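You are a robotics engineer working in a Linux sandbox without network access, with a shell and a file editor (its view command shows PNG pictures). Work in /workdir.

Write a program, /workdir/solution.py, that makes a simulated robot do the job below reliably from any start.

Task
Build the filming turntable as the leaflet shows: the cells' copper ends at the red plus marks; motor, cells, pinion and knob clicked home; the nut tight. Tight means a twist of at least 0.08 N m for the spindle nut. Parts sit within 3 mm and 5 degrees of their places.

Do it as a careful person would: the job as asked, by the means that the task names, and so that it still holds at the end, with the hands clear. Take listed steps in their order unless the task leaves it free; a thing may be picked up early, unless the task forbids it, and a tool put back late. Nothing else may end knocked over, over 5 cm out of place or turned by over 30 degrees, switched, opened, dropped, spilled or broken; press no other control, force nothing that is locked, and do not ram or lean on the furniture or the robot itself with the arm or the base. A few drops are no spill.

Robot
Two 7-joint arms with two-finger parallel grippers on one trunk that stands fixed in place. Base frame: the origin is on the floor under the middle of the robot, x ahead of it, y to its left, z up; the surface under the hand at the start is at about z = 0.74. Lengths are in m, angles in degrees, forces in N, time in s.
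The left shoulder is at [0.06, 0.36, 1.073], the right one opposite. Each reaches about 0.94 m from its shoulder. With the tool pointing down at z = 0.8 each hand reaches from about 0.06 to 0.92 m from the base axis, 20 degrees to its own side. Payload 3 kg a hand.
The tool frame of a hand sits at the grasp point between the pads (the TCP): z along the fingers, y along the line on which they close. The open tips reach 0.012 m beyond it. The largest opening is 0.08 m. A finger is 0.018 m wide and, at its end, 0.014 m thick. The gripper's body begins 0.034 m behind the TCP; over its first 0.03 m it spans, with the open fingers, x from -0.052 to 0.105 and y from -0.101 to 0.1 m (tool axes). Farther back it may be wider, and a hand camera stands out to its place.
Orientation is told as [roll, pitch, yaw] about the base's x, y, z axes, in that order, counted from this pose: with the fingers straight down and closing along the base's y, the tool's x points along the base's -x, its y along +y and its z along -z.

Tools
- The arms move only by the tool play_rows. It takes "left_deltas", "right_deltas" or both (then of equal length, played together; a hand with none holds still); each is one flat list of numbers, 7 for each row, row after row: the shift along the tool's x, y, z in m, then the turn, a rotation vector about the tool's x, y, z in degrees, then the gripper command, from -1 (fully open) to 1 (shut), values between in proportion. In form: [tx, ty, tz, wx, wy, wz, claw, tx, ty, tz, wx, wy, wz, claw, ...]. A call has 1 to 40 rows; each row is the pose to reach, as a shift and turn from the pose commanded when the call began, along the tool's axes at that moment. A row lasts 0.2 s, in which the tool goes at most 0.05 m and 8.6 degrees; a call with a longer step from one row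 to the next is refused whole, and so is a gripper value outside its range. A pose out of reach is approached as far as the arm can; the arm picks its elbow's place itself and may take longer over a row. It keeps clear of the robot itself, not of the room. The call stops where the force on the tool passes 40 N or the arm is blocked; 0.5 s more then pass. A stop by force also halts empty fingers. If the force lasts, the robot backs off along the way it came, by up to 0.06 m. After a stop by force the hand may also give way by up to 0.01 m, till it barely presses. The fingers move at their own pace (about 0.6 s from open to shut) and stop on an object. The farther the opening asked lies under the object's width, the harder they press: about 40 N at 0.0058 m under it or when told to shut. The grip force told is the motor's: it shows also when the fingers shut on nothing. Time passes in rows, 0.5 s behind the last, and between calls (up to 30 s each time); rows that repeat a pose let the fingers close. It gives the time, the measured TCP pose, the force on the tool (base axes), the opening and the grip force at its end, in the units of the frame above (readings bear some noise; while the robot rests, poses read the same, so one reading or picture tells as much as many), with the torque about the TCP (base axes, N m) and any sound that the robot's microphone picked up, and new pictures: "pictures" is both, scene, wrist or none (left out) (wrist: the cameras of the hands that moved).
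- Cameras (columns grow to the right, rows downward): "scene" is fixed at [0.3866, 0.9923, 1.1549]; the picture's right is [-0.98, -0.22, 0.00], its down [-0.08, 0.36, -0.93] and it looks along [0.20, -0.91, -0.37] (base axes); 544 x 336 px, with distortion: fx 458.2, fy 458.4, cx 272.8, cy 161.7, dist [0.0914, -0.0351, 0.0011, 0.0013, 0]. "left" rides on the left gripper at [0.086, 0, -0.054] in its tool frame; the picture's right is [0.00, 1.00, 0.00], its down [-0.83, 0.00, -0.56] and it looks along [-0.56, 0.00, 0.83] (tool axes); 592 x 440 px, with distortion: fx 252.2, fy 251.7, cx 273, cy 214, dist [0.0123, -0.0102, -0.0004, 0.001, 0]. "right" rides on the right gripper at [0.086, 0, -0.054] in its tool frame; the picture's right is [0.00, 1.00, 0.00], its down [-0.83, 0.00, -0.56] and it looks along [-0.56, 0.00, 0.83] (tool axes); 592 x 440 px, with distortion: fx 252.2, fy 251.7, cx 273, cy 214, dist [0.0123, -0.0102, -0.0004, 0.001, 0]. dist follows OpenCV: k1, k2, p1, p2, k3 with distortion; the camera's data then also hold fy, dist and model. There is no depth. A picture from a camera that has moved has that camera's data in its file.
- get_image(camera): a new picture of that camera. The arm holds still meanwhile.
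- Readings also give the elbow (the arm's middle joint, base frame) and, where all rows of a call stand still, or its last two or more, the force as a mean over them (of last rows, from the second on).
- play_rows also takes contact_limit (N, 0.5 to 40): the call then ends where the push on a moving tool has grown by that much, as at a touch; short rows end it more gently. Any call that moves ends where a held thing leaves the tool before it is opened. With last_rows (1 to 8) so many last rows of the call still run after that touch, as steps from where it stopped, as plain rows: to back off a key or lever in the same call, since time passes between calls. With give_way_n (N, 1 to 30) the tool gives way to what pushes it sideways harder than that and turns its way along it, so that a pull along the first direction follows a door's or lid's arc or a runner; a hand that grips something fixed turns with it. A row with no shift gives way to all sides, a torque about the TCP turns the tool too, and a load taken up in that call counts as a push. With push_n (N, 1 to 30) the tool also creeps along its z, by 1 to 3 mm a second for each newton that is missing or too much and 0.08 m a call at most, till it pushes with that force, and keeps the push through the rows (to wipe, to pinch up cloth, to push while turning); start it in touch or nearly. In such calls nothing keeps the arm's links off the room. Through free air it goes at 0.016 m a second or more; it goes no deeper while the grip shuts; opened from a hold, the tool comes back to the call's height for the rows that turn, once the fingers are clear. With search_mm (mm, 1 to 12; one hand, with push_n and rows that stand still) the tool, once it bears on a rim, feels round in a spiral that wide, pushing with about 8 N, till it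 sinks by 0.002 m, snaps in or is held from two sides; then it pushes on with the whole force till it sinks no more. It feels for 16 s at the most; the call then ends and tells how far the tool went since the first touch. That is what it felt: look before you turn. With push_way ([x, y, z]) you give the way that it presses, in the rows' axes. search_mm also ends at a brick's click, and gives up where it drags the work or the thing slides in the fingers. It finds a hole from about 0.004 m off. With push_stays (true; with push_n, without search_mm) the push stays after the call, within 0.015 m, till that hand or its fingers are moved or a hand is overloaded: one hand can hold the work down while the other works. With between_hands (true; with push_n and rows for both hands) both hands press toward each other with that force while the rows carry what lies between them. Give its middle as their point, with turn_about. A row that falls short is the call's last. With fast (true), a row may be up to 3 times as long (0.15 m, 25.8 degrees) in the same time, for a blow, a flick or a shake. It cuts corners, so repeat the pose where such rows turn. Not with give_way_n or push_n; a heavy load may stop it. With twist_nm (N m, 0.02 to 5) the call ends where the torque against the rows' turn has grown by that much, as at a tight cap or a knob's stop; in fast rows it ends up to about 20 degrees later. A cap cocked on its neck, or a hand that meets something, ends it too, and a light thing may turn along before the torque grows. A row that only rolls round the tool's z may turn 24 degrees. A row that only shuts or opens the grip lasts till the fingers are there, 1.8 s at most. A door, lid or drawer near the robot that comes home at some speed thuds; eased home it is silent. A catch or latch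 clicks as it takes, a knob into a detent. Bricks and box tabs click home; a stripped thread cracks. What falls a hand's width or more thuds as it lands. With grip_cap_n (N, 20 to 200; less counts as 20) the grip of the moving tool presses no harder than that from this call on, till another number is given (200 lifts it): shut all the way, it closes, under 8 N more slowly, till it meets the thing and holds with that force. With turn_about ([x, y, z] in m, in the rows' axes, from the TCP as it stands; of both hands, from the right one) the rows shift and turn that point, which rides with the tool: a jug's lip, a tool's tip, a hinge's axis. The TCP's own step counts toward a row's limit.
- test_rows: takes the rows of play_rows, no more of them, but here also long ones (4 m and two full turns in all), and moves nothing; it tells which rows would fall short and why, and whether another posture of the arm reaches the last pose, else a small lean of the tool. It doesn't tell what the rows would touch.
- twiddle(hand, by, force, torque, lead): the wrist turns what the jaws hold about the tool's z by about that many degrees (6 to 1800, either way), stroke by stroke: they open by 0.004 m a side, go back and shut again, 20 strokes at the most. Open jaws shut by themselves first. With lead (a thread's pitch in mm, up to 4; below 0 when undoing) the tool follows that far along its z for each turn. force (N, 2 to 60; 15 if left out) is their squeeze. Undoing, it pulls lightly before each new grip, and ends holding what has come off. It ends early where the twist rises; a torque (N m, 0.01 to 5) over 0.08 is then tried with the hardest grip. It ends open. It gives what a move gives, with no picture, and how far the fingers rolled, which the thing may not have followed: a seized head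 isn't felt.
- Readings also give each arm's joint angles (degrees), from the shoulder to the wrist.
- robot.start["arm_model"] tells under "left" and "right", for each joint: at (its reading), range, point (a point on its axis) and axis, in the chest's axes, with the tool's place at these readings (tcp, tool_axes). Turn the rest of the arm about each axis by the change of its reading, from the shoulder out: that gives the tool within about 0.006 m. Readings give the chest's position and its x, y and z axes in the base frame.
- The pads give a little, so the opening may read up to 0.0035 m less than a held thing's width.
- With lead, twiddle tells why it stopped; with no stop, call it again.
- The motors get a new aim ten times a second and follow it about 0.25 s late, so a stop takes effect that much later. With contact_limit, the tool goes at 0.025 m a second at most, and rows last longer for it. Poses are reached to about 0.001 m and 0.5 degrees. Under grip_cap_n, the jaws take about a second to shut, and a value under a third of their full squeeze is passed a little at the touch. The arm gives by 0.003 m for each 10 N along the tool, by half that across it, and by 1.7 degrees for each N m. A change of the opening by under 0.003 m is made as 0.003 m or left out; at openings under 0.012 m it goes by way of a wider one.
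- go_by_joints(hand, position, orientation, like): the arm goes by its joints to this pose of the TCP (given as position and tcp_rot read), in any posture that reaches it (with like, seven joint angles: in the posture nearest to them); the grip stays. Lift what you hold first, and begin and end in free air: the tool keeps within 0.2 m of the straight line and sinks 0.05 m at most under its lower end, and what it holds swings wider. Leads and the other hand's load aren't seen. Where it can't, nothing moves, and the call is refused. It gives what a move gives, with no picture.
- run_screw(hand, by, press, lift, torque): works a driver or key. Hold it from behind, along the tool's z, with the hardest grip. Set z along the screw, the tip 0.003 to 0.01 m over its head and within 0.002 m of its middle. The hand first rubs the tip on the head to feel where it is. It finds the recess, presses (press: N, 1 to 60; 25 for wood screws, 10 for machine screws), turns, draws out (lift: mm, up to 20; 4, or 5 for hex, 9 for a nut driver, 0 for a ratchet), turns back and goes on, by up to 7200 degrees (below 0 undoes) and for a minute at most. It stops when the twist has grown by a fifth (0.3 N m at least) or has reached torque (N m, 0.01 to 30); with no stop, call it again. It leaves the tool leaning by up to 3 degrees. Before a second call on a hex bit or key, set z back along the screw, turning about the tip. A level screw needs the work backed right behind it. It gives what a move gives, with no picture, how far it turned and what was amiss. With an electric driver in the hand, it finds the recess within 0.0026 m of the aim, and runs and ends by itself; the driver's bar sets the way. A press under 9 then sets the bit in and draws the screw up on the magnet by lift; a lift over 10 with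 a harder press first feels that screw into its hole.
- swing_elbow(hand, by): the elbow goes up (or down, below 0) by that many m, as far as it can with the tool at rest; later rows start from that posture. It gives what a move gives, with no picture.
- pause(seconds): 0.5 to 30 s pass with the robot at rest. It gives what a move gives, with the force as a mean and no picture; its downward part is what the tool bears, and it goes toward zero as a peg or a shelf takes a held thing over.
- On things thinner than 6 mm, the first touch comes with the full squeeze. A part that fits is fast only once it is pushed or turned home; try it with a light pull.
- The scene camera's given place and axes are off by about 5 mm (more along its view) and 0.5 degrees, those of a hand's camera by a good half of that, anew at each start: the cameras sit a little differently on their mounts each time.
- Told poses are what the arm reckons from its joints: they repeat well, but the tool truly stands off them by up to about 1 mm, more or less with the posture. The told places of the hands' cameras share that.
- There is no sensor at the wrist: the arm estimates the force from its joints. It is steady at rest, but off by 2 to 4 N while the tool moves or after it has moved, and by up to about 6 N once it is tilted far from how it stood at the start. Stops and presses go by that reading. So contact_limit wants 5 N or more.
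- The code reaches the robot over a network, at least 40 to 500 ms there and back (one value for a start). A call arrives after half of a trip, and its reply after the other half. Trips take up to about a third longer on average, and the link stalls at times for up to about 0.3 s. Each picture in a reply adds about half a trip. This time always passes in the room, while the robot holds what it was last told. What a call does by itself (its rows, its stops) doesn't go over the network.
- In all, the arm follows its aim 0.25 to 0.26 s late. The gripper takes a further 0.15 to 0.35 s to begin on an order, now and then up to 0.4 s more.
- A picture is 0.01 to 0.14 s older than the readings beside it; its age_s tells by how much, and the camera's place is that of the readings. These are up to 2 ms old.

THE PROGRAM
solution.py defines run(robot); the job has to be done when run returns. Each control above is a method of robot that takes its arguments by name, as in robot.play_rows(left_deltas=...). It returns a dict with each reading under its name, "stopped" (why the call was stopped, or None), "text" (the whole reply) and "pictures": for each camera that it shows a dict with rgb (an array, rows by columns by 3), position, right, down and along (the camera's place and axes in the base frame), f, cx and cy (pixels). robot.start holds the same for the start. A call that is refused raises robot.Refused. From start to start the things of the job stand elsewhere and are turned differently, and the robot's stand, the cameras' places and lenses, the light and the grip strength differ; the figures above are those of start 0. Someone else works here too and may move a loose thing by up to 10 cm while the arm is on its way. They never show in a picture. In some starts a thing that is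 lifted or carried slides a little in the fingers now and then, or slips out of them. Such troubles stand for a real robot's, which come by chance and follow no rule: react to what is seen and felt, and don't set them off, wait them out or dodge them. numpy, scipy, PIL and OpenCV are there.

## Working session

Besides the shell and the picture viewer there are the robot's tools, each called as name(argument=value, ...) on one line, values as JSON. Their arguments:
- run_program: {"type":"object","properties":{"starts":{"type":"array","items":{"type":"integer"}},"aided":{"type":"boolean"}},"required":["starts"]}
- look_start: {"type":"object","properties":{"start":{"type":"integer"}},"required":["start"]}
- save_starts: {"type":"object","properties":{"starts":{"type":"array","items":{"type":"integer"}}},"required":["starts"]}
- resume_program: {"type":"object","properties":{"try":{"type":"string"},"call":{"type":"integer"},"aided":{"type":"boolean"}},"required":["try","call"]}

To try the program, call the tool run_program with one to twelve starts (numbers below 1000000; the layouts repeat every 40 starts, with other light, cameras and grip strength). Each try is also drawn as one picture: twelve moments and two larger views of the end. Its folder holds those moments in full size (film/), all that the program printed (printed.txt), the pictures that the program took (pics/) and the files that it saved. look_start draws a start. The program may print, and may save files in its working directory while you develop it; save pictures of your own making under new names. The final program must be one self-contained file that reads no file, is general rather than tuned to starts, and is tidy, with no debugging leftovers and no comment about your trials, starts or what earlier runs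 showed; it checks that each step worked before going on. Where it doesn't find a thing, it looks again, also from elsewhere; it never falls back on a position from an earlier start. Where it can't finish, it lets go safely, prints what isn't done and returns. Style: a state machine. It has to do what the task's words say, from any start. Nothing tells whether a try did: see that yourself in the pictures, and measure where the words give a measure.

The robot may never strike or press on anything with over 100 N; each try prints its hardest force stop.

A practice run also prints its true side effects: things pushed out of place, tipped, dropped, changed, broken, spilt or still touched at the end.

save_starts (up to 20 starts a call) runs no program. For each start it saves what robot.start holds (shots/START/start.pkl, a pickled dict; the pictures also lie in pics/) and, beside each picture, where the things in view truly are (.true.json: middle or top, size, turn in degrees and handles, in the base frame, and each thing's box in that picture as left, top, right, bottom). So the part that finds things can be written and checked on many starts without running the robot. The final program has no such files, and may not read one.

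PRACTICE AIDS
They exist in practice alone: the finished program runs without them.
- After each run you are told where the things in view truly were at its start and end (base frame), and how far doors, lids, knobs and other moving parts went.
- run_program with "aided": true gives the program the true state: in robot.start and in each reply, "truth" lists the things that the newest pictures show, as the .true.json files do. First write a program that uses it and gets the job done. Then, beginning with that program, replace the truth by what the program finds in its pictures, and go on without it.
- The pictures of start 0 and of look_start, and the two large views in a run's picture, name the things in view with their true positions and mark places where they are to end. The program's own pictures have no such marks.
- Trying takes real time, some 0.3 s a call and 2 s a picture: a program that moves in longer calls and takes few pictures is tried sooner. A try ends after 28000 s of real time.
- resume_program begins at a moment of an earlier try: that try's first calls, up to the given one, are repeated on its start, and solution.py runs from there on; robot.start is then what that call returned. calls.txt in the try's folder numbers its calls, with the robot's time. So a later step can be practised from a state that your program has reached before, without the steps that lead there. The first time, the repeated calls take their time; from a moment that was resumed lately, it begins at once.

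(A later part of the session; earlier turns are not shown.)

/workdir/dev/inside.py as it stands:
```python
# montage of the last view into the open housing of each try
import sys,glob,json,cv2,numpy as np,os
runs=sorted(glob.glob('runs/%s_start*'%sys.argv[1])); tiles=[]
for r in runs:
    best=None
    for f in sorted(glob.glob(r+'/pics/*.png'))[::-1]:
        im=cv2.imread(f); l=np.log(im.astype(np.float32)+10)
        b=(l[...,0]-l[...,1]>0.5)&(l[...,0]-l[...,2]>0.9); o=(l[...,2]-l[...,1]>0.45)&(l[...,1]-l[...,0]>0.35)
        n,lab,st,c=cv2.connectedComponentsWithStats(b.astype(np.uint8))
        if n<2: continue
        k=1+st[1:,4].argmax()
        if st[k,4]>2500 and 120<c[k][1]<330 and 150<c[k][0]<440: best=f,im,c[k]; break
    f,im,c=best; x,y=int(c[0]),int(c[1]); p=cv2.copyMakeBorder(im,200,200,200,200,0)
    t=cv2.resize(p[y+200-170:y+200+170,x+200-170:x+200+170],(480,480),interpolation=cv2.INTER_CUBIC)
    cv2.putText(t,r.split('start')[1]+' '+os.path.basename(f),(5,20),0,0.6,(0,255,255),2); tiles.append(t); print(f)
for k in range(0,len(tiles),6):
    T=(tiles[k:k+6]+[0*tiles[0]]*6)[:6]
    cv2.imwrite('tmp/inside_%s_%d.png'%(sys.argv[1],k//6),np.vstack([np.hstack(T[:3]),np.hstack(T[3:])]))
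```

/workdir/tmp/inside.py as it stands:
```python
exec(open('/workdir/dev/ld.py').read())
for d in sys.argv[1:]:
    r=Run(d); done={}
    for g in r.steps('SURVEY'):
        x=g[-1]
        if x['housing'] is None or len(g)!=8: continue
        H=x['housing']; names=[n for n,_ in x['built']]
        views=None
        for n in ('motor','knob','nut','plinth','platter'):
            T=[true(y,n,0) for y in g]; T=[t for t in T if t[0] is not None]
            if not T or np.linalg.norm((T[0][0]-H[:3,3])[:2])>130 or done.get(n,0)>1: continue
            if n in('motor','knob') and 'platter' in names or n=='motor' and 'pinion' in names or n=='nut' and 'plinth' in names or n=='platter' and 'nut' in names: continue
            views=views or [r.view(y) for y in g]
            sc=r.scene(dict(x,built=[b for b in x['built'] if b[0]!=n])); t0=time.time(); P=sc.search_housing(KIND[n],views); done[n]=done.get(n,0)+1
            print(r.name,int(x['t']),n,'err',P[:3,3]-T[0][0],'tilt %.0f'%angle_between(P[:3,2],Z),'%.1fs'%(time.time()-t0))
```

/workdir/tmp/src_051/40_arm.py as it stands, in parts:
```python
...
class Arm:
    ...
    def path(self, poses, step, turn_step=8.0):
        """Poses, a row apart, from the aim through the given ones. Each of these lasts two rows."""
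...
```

run_program(starts=[424,425,426,427,428,429,430,431,432,433,434,435])

```text
start 424: the program ran to its end; ended at 1032 s after 490 calls; force stops 0; side effects: none; picture: runs/052_start424/film.png
truly, at the start (base frame, m): small gear middle [0.629, -0.148, 0.754], turned 41.0 degrees; large gear middle [0.744, -0.304, 0.755], turned -155.0 degrees; orange roller middle [0.703, 0.118, 0.756], turned 145.0 degrees; orange roller middle [0.832, 0.018, 0.756], turned -97.0 degrees; orange roller middle [0.85, 0.163, 0.756], turned 73.0 degrees; black platter middle [0.768, 0.35, 0.762], turned 99.0 degrees; display plinth middle [0.782, -0.2, 0.764], turned -118.0 degrees; gear motor middle [0.547, -0.255, 0.761], turned 75.0 degrees; green cell middle [0.479, 0.075, 0.747], turned -47.0 degrees; green cell middle [0.645, 0.16, 0.759], turned -90.0 degrees; brass pinion middle [0.67, -0.155, 0.759], turned -90.0 degrees; speed knob middle [0.564, -0.331, 0.756], turned -131.0 degrees; spindle nut middle [0.695, -0.4, 0.754], turned 105.0 degrees; turntable housing middle [0.657, -0.005, 0.78], turned -90.0 degrees; blue kit board middle [0.705, -0.005, 0.753], turned -90.0 degrees; turntable leaflet middle [0.983, 0.0, 0.873], turned -90.0 degrees
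truly, at the end (base frame, m): black platter middle [0.673, -0.008, 0.794], turned 138.0 degrees; display plinth middle [0.674, -0.008, 0.806], turned 20.0 degrees; speed knob middle [0.565, -0.005, 0.778], turned -134.0 degrees
Setback: the nut is not tight
The turntable is built.

start 425: the program ran to its end; ended at 1029 s after 484 calls; force stops 0; side effects: none; picture: runs/052_start425/film.png
truly, at the start (base frame, m): small gear middle [0.475, -0.083, 0.746], turned 13.0 degrees; large gear middle [0.698, -0.258, 0.755], turned -170.0 degrees; orange roller middle [0.781, 0.098, 0.756], turned -38.0 degrees; orange roller middle [0.794, 0.2, 0.756], turned -156.0 degrees; orange roller middle [0.771, 0.009, 0.756], turned 130.0 degrees; black platter middle [0.648, 0.399, 0.762], turned 31.0 degrees; display plinth middle [0.68, -0.13, 0.764], turned -112.0 degrees; gear motor middle [0.51, -0.179, 0.761], turned -9.0 degrees; green cell middle [0.477, 0.255, 0.747], turned -83.0 degrees; green cell middle [0.569, 0.165, 0.755], turned 21.0 degrees; brass pinion middle [0.62, -0.105, 0.759], turned -90.0 degrees; speed knob middle [0.52, -0.334, 0.756], turned -11.0 degrees; spindle nut middle [0.693, -0.327, 0.754], turned 24.0 degrees; turntable housing middle [0.607, 0.045, 0.78], turned -90.0 degrees; blue kit board middle [0.655, 0.045, 0.753], turned -90.0 degrees
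truly, at the end (base frame, m): black platter middle [0.624, 0.045, 0.794], turned 121.0 degrees; display plinth middle [0.623, 0.045, 0.806], turned -91.0 degrees; speed knob middle [0.516, 0.045, 0.778], turned -11.0 degrees
The turntable is built.

start 426: the program ran to its end; ended at 1325 s after 634 calls; force stops 0; side effects: none; picture: runs/052_start426/film.png
truly, at the start (base frame, m): small gear middle [0.509, -0.079, 0.754], turned 100.0 degrees; large gear middle [0.724, -0.235, 0.755], turned -133.0 degrees; orange roller middle [0.753, 0.182, 0.756], turned -82.0 degrees; orange roller middle [0.657, 0.283, 0.756], turned -26.0 degrees; orange roller middle [0.771, 0.034, 0.756], turned 140.0 degrees; black platter middle [0.746, 0.443, 0.761], turned -168.0 degrees; display plinth middle [0.757, -0.047, 0.764], turned -65.0 degrees; gear motor middle [0.497, -0.145, 0.761], turned 119.0 degrees; green cell middle [0.5, 0.262, 0.755], turned 152.0 degrees; green cell middle [0.595, 0.304, 0.755], turned 6.0 degrees; brass pinion middle [0.62, -0.055, 0.759], turned -90.0 degrees; speed knob middle [0.597, -0.295, 0.756], turned 50.0 degrees; spindle nut middle [0.627, -0.247, 0.754], turned 79.0 degrees; turntable housing middle [0.607, 0.095, 0.78], turned -90.0 degrees; blue kit board middle [0.655, 0.095, 0.753], turned -90.0 degrees
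truly, at the end (base frame, m): black platter middle [0.612, 0.105, 0.794], turned 105.0 degrees; display plinth middle [0.612, 0.104, 0.806], turned -44.0 degrees; speed knob middle [0.504, 0.103, 0.778], turned 50.0 degrees; spindle nut middle [0.612, 0.105, 0.809], turned 162.0 degrees
Setback: the cell did not go in
Setback: the cell did not go in
Setback: the left hand did not get there: stopped in row 5 (left hand): the held thing left the tool; the commanded pose is now the measured one
Setback: no good grip on the cell
Setback: the cell is not where it was
Setback: no good grip on the roller
The turntable is built.

start 427: the program ran to its end; ended at 1138 s after 510 calls; force stops 0; side effects: none; picture: runs/052_start427/film.png
truly, at the start (base frame, m): small gear middle [0.568, -0.158, 0.754], turned 54.0 degrees; large gear middle [0.713, -0.207, 0.755], turned 86.0 degrees; orange roller middle [0.76, 0.013, 0.756], turned 46.0 degrees; orange roller middle [0.771, 0.117, 0.756], turned -162.0 degrees; orange roller middle [0.775, 0.186, 0.756], turned -55.0 degrees; black platter middle [0.749, 0.445, 0.761], turned -86.0 degrees; display plinth middle [0.72, -0.105, 0.764], turned -90.0 degrees; gear motor middle [0.41, -0.047, 0.753], turned 19.0 degrees; green cell middle [0.511, 0.332, 0.755], turned 148.0 degrees; green cell middle [0.596, 0.331, 0.755], turned 154.0 degrees; brass pinion middle [0.62, -0.055, 0.759], turned -90.0 degrees; speed knob middle [0.575, -0.243, 0.756], turned 48.0 degrees; spindle nut middle [0.804, -0.157, 0.754], turned 171.0 degrees; turntable housing middle [0.607, 0.095, 0.78], turned -90.0 degrees; blue kit board middle [0.655, 0.095, 0.753], turned -90.0 degrees
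truly, at the end (base frame, m): black platter middle [0.622, 0.092, 0.794], turned -131.0 degrees; display plinth middle [0.622, 0.092, 0.806], turned 30.0 degrees; speed knob middle [0.514, 0.092, 0.778], turned 48.0 degrees; spindle nut middle [0.622, 0.092, 0.809], turned 179.0 degrees
Setback: the small gear has moved
Setback: the small gear is not where it was
The turntable is built.

start 428: the program ran to its end; ended at 1042 s after 507 calls; force stops 0; side effects: none; picture: runs/052_start428/film.png
truly, at the start (base frame, m): small gear middle [0.521, -0.159, 0.746], turned 62.0 degrees; large gear middle [0.774, -0.248, 0.755], turned -65.0 degrees; orange roller middle [0.735, 0.175, 0.756], turned 107.0 degrees; orange roller middle [0.794, 0.098, 0.756], turned -53.0 degrees; orange roller middle [0.767, 0.246, 0.756], turned -108.0 degrees; black platter middle [0.742, 0.428, 0.759], turned -117.0 degrees; display plinth middle [0.814, 0.022, 0.764], turned -72.0 degrees; gear motor middle [0.527, -0.084, 0.757], turned -1.0 degrees; green cell middle [0.512, 0.244, 0.747], turned 141.0 degrees; green cell middle [0.639, 0.246, 0.755], turned 40.0 degrees; brass pinion middle [0.67, -0.105, 0.759], turned -90.0 degrees; speed knob middle [0.542, -0.258, 0.756], turned -14.0 degrees; spindle nut middle [0.729, -0.178, 0.754], turned 67.0 degrees; turntable housing middle [0.657, 0.045, 0.78], turned -90.0 degrees; blue kit board middle [0.705, 0.045, 0.753], turned -90.0 degrees
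truly, at the end (base frame, m): black platter middle [0.673, 0.044, 0.794], turned -78.0 degrees; display plinth middle [0.673, 0.043, 0.806], turned -23.0 degrees; speed knob middle [0.565, 0.046, 0.778], turned -15.0 degrees
Setback: the cell is not where it was
The turntable is built.

start 429: the program ran to its end; ended at 1031 s after 486 calls; force stops 0; side effects: none; picture: runs/052_start429/film.png
truly, at the start (base frame, m): small gear middle [0.526, -0.106, 0.746], turned -2.0 degrees; large gear middle [0.828, -0.197, 0.755], turned 23.0 degrees; orange roller middle [0.8, 0.135, 0.756], turned 173.0 degrees; orange roller middle [0.849, 0.076, 0.756], turned -3.0 degrees; orange roller middle [0.83, 0.011, 0.756], turned -3.0 degrees; black platter middle [0.736, 0.433, 0.763], turned -95.0 degrees; display plinth middle [0.769, -0.054, 0.764], turned -167.0 degrees; gear motor middle [0.541, -0.154, 0.761], turned 33.0 degrees; green cell middle [0.561, 0.227, 0.755], turned -34.0 degrees; green cell middle [0.628, 0.229, 0.755], turned -87.0 degrees; brass pinion middle [0.67, -0.055, 0.759], turned -90.0 degrees; speed knob middle [0.64, -0.291, 0.756], turned 48.0 degrees; spindle nut middle [0.68, -0.236, 0.754], turned -22.0 degrees; turntable housing middle [0.657, 0.095, 0.78], turned -90.0 degrees; blue kit board middle [0.705, 0.095, 0.753], turned -90.0 degrees
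truly, at the end (base frame, m): black platter middle [0.675, 0.095, 0.794], turned -136.0 degrees; display plinth middle [0.675, 0.094, 0.806], turned -147.0 degrees; speed knob middle [0.567, 0.094, 0.778], turned 48.0 degrees; spindle nut middle [0.675, 0.095, 0.809], turned 64.0 degrees
The turntable is built.

start 430: the program ran to its end; ended at 1027 s after 502 calls; force stops 0; side effects: none; picture: runs/052_start430/film.png
truly, at the start (base frame, m): small gear middle [0.462, -0.188, 0.746], turned -107.0 degrees; large gear middle [0.628, -0.342, 0.755], turned -109.0 degrees; orange roller middle [0.75, 0.068, 0.756], turned -156.0 degrees; orange roller middle [0.754, 0.004, 0.756], turned 84.0 degrees; orange roller middle [0.802, 0.247, 0.756], turned 120.0 degrees; black platter middle [0.704, 0.433, 0.758], turned 80.0 degrees; display plinth middle [0.779, -0.148, 0.764], turned 173.0 degrees; gear motor middle [0.493, -0.133, 0.761], turned 90.0 degrees; green cell middle [0.477, 0.188, 0.752], turned 167.0 degrees; green cell middle [0.595, 0.21, 0.759], turned -90.0 degrees; brass pinion middle [0.62, -0.105, 0.759], turned -90.0 degrees; speed knob middle [0.431, -0.256, 0.748], turned 176.0 degrees; spindle nut middle [0.713, -0.225, 0.754], turned 54.0 degrees; turntable housing middle [0.607, 0.045, 0.78], turned -90.0 degrees; blue kit board middle [0.655, 0.045, 0.753], turned -90.0 degrees
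truly, at the end (base frame, m): black platter middle [0.625, 0.044, 0.794], turned 154.0 degrees; display plinth middle [0.625, 0.044, 0.806], turned 180.0 degrees; speed knob middle [0.516, 0.048, 0.778], turned 175.0 degrees; spindle nut middle [0.624, 0.045, 0.809], turned -177.0 degrees
Setback: the right hand did not get there: stopped in row 10 (right hand): the held thing left the tool; the commanded pose is now the measured one
Setback: no good grip on the roller
The turntable is built.

start 431: the program ran to its end; ended at 1076 s after 488 calls; force stops 0; side effects: none; picture: runs/052_start431/film.png
truly, at the start (base frame, m): small gear middle [0.544, -0.085, 0.754], turned -31.0 degrees; large gear middle [0.68, -0.13, 0.762], turned -90.0 degrees; orange roller middle [0.8, 0.164, 0.756], turned 106.0 degrees; orange roller middle [0.849, 0.273, 0.756], turned 11.0 degrees; orange roller middle [0.734, 0.307, 0.756], turned 44.0 degrees; black platter middle [0.735, 0.474, 0.759], turned 40.0 degrees; display plinth middle [0.759, -0.051, 0.764], turned 72.0 degrees; gear motor middle [0.553, -0.159, 0.761], turned 37.0 degrees; green cell middle [0.557, 0.337, 0.755], turned -92.0 degrees; green cell middle [0.645, 0.26, 0.759], turned -90.0 degrees; brass pinion middle [0.67, -0.055, 0.759], turned -90.0 degrees; speed knob middle [0.52, -0.277, 0.751], turned 95.0 degrees; spindle nut middle [0.807, -0.204, 0.754], turned 156.0 degrees; turntable housing middle [0.657, 0.095, 0.78], turned -90.0 degrees; blue kit board middle [0.705, 0.095, 0.753], turned -90.0 degrees
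truly, at the end (base frame, m): black platter middle [0.673, 0.094, 0.794], turned -22.0 degrees; display plinth middle [0.673, 0.093, 0.806], turned 92.0 degrees; speed knob middle [0.565, 0.094, 0.778], turned 71.0 degrees; spindle nut middle [0.673, 0.094, 0.809], turned -105.0 degrees
Setback: the small gear is not where it was
The turntable is built.

start 432: the program ran to its end; ended at 971 s after 416 calls; force stops 0; side effects: none; picture: runs/052_start432/film.png
truly, at the start (base frame, m): small gear middle [0.593, -0.146, 0.754], turned -62.0 degrees; large gear middle [0.704, -0.31, 0.755], turned -96.0 degrees; orange roller middle [0.761, 0.082, 0.756], turned -9.0 degrees; orange roller middle [0.771, 0.122, 0.756], turned 13.0 degrees; orange roller middle [0.682, -0.074, 0.756], turned 136.0 degrees; black platter middle [0.736, 0.401, 0.762], turned 98.0 degrees; display plinth middle [0.755, -0.106, 0.764], turned -68.0 degrees; gear motor middle [0.501, -0.222, 0.761], turned -70.0 degrees; green cell middle [0.505, 0.207, 0.755], turned -42.0 degrees; green cell middle [0.595, 0.21, 0.759], turned -90.0 degrees; brass pinion middle [0.62, -0.105, 0.759], turned -90.0 degrees; speed knob middle [0.579, -0.32, 0.756], turned 104.0 degrees; spindle nut middle [0.765, -0.205, 0.754], turned -141.0 degrees; turntable housing middle [0.607, 0.045, 0.78], turned -90.0 degrees; blue kit board middle [0.655, 0.045, 0.753], turned -90.0 degrees; turntable leaflet middle [0.93, 0.066, 0.873], turned -89.0 degrees
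truly, at the end (base frame, m): black platter middle [0.624, 0.043, 0.794], turned 67.0 degrees; display plinth middle [0.624, 0.044, 0.806], turned -59.0 degrees; speed knob middle [0.516, 0.044, 0.778], turned 103.0 degrees; spindle nut middle [0.624, 0.043, 0.809], turned -33.0 degrees
The turntable is built.

start 433: the program ran to its end; ended at 941 s after 458 calls; force stops 0; side effects: none; picture: runs/052_start433/film.png
truly, at the start (base frame, m): small gear middle [0.609, -0.034, 0.754], turned -168.0 degrees; large gear middle [0.68, -0.13, 0.762], turned -90.0 degrees; orange roller middle [0.797, 0.171, 0.756], turned -161.0 degrees; orange roller middle [0.822, 0.224, 0.756], turned 18.0 degrees; orange roller middle [0.843, 0.185, 0.756], turned -155.0 degrees; black platter middle [0.715, 0.454, 0.762], turned 96.0 degrees; display plinth middle [0.8, -0.063, 0.764], turned -60.0 degrees; gear motor middle [0.484, -0.088, 0.753], turned 13.0 degrees; green cell middle [0.56, 0.314, 0.755], turned 29.0 degrees; green cell middle [0.645, 0.26, 0.759], turned -90.0 degrees; brass pinion middle [0.67, -0.055, 0.759], turned -90.0 degrees; speed knob middle [0.645, -0.226, 0.756], turned 44.0 degrees; spindle nut middle [0.676, -0.295, 0.754], turned 139.0 degrees; turntable housing middle [0.657, 0.095, 0.78], turned -90.0 degrees; blue kit board middle [0.705, 0.095, 0.753], turned -90.0 degrees
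truly, at the end (base frame, m): black platter middle [0.674, 0.095, 0.794], turned 34.0 degrees; display plinth middle [0.674, 0.095, 0.806], turned -38.0 degrees; speed knob middle [0.566, 0.096, 0.778], turned 43.0 degrees
Setback: the left hand did not get there: stopped in row 7 (left hand): the held thing left the tool; the commanded pose is now the measured one
The turntable is built.

start 434: the program ran to its end; ended at 1128 s after 516 calls; force stops 0; side effects: none; picture: runs/052_start434/film.png
truly, at the start (base frame, m): small gear middle [0.544, -0.108, 0.754], turned -1.0 degrees; large gear middle [0.735, -0.294, 0.755], turned 153.0 degrees; orange roller middle [0.81, 0.186, 0.756], turned -127.0 degrees; orange roller middle [0.721, 0.214, 0.756], turned -179.0 degrees; orange roller middle [0.847, 0.077, 0.756], turned 75.0 degrees; black platter middle [0.725, 0.476, 0.759], turned 73.0 degrees; display plinth middle [0.811, -0.094, 0.764], turned -168.0 degrees; gear motor middle [0.57, -0.062, 0.761], turned 169.0 degrees; green cell middle [0.558, 0.312, 0.755], turned -117.0 degrees; green cell middle [0.645, 0.26, 0.759], turned -90.0 degrees; brass pinion middle [0.67, -0.055, 0.759], turned -90.0 degrees; speed knob middle [0.524, -0.222, 0.751], turned 88.0 degrees; spindle nut middle [0.822, -0.197, 0.754], turned 18.0 degrees; turntable housing middle [0.657, 0.095, 0.78], turned -90.0 degrees; blue kit board middle [0.705, 0.095, 0.753], turned -90.0 degrees
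truly, at the end (base frame, m): black platter middle [0.672, 0.096, 0.794], turned 131.0 degrees; display plinth middle [0.672, 0.096, 0.806], turned -155.0 degrees; speed knob middle [0.564, 0.096, 0.778], turned 132.0 degrees; spindle nut middle [0.672, 0.095, 0.809], turned 37.0 degrees
Setback: no good grip on the roller
Setback: the plinth is not where it was
The turntable is built.

start 435: the program ran to its end; ended at 923 s after 455 calls; force stops 0; side effects: none; picture: runs/052_start435/film.png
truly, at the start (base frame, m): small gear middle [0.481, -0.126, 0.751], turned -84.0 degrees; large gear middle [0.75, -0.191, 0.755], turned 9.0 degrees; orange roller middle [0.782, 0.078, 0.756], turned 74.0 degrees; orange roller middle [0.686, 0.273, 0.756], turned -8.0 degrees; orange roller middle [0.75, 0.147, 0.756], turned 138.0 degrees; black platter middle [0.749, 0.436, 0.761], turned -82.0 degrees; display plinth middle [0.758, -0.098, 0.764], turned 80.0 degrees; gear motor middle [0.494, -0.057, 0.761], turned 154.0 degrees; green cell middle [0.525, 0.322, 0.755], turned -27.0 degrees; green cell middle [0.595, 0.26, 0.759], turned -90.0 degrees; brass pinion middle [0.62, -0.055, 0.759], turned -90.0 degrees; speed knob middle [0.531, -0.175, 0.756], turned 138.0 degrees; spindle nut middle [0.681, -0.27, 0.754], turned 71.0 degrees; turntable housing middle [0.607, 0.095, 0.78], turned -90.0 degrees; blue kit board middle [0.655, 0.095, 0.753], turned -90.0 degrees; turntable leaflet middle [0.929, 0.087, 0.873], turned -91.0 degrees
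truly, at the end (base frame, m): black platter middle [0.624, 0.095, 0.794], turned 138.0 degrees; display plinth middle [0.624, 0.094, 0.806], turned 109.0 degrees; speed knob middle [0.516, 0.096, 0.778], turned -113.0 degrees; spindle nut middle [0.624, 0.095, 0.809], turned 81.0 degrees
The turntable is built.
```

```bash
cd /workdir; cmp solution.py tmp/solution_052.py && python3 dev/inside.py 052 >/dev/null; ls tmp/inside_052*
```

```text
tmp/inside_052_0.png
tmp/inside_052_1.png
```

View /workdir/tmp/inside_052_0.png

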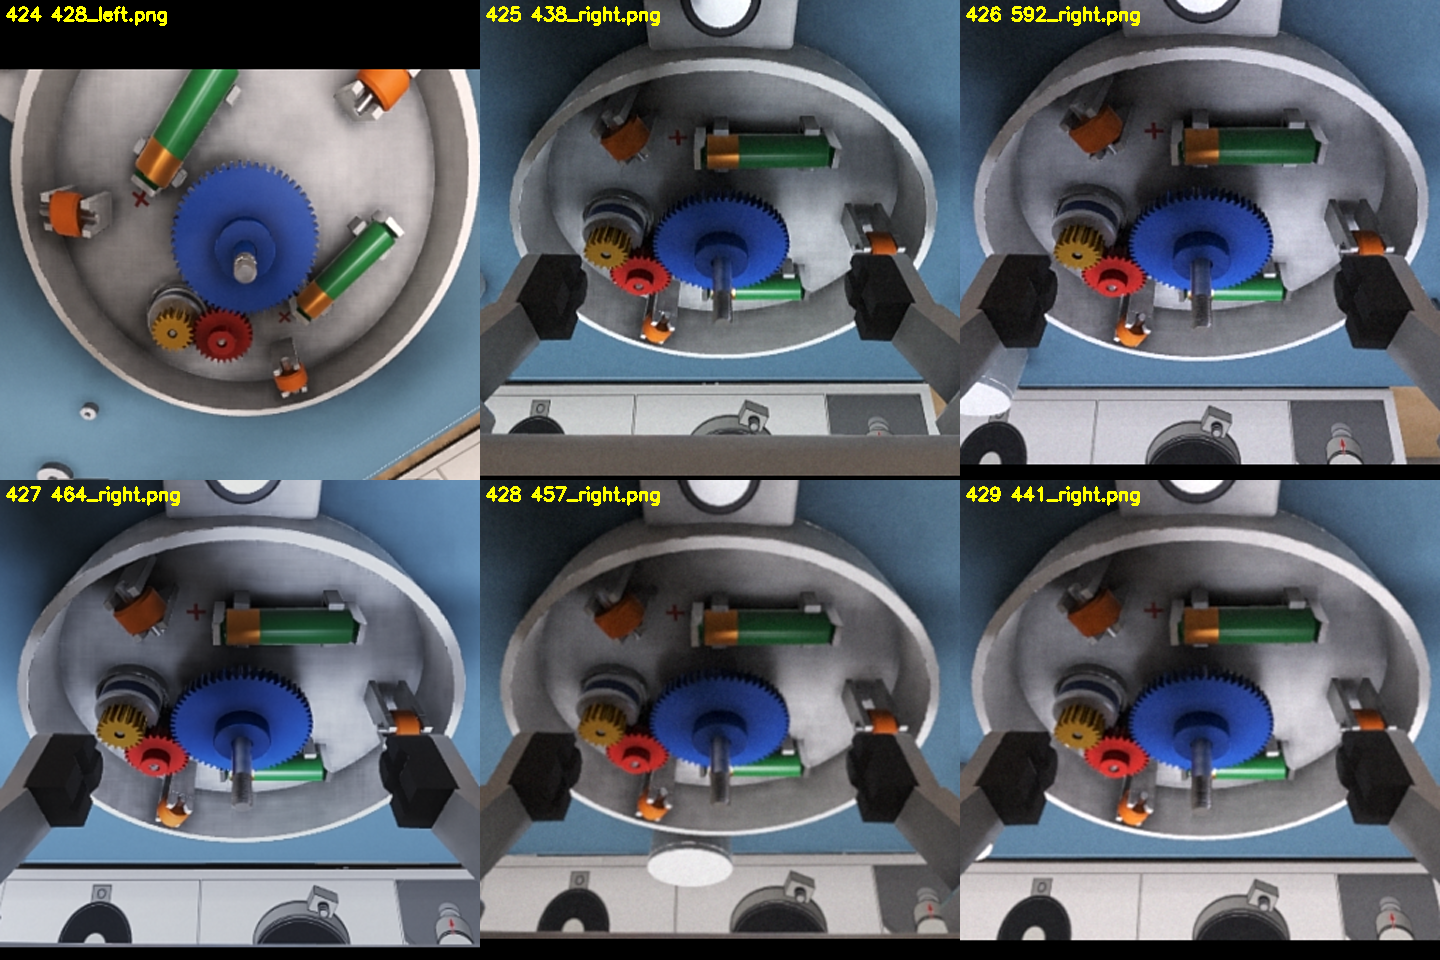

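View /workdir/tmp/inside_052_1.png

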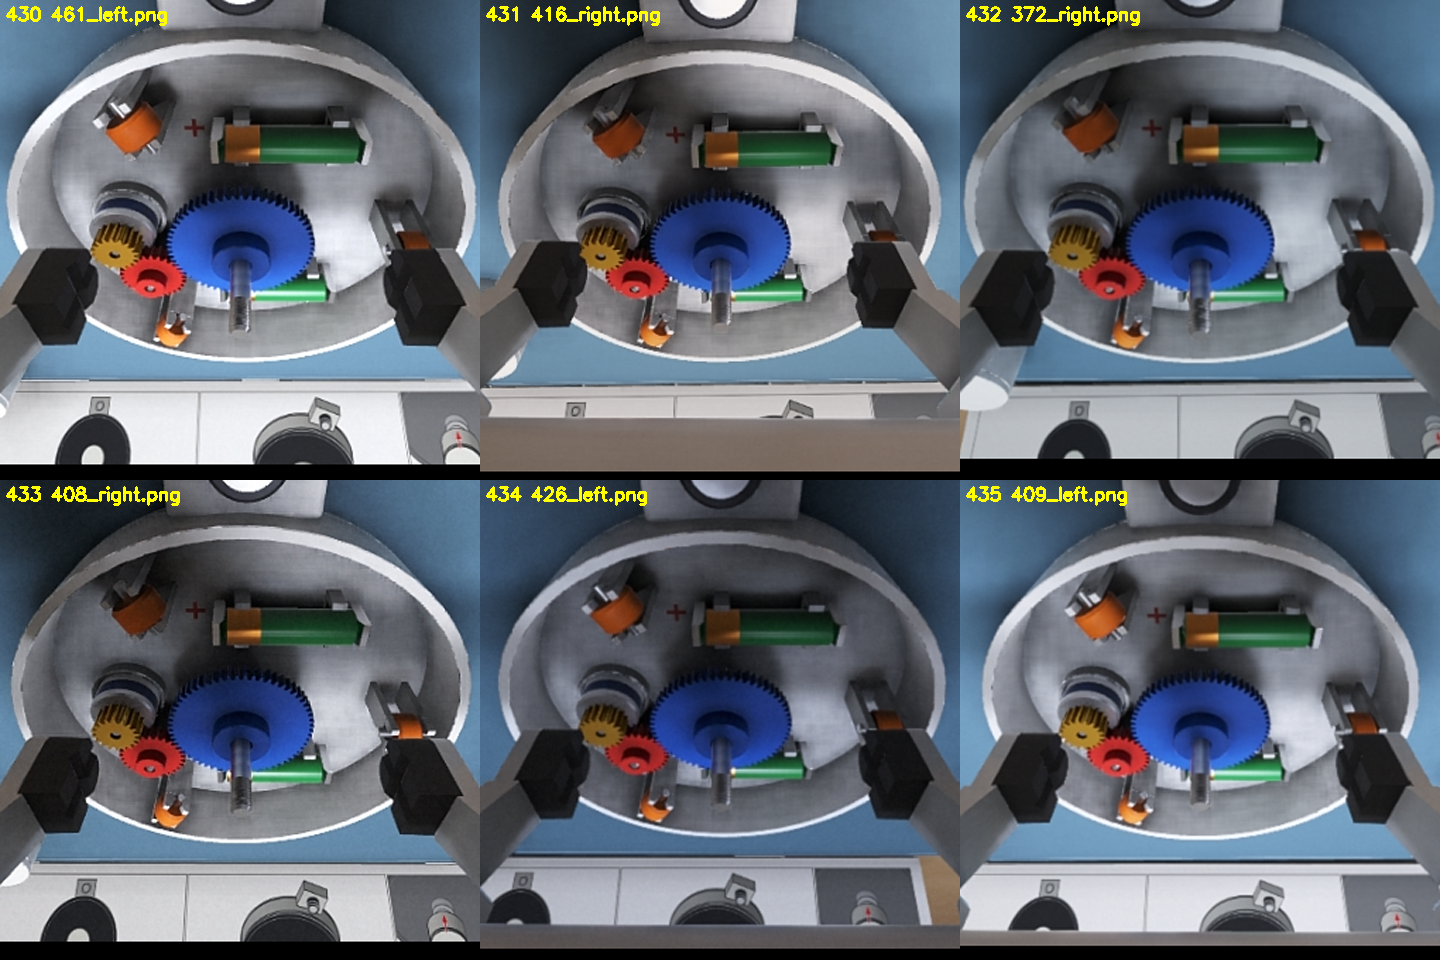

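```bash
cd /workdir; python3 - <<'E'
import glob,cv2,numpy as np,os
fs=[f for f in sorted(glob.glob('/workdir/runs/052_start426/pics/*t.png')) if '/000_' not in f]
t=[]
for f in fs[22:82]:
    im=cv2.resize(cv2.imread(f),(197,146),interpolation=cv2.INTER_AREA); cv2.putText(im,os.path.basename(f)[:5],(3,12),0,0.45,(0,255,255),1); t.append(im)
t=(t+[0*t[0]]*64)[:64]
cv2.imwrite('/workdir/tmp/m.png',np.vstack([np.hstack(t[k:k+8]) for k in range(0,64,8)]))
E
```

```text
(no output)
```

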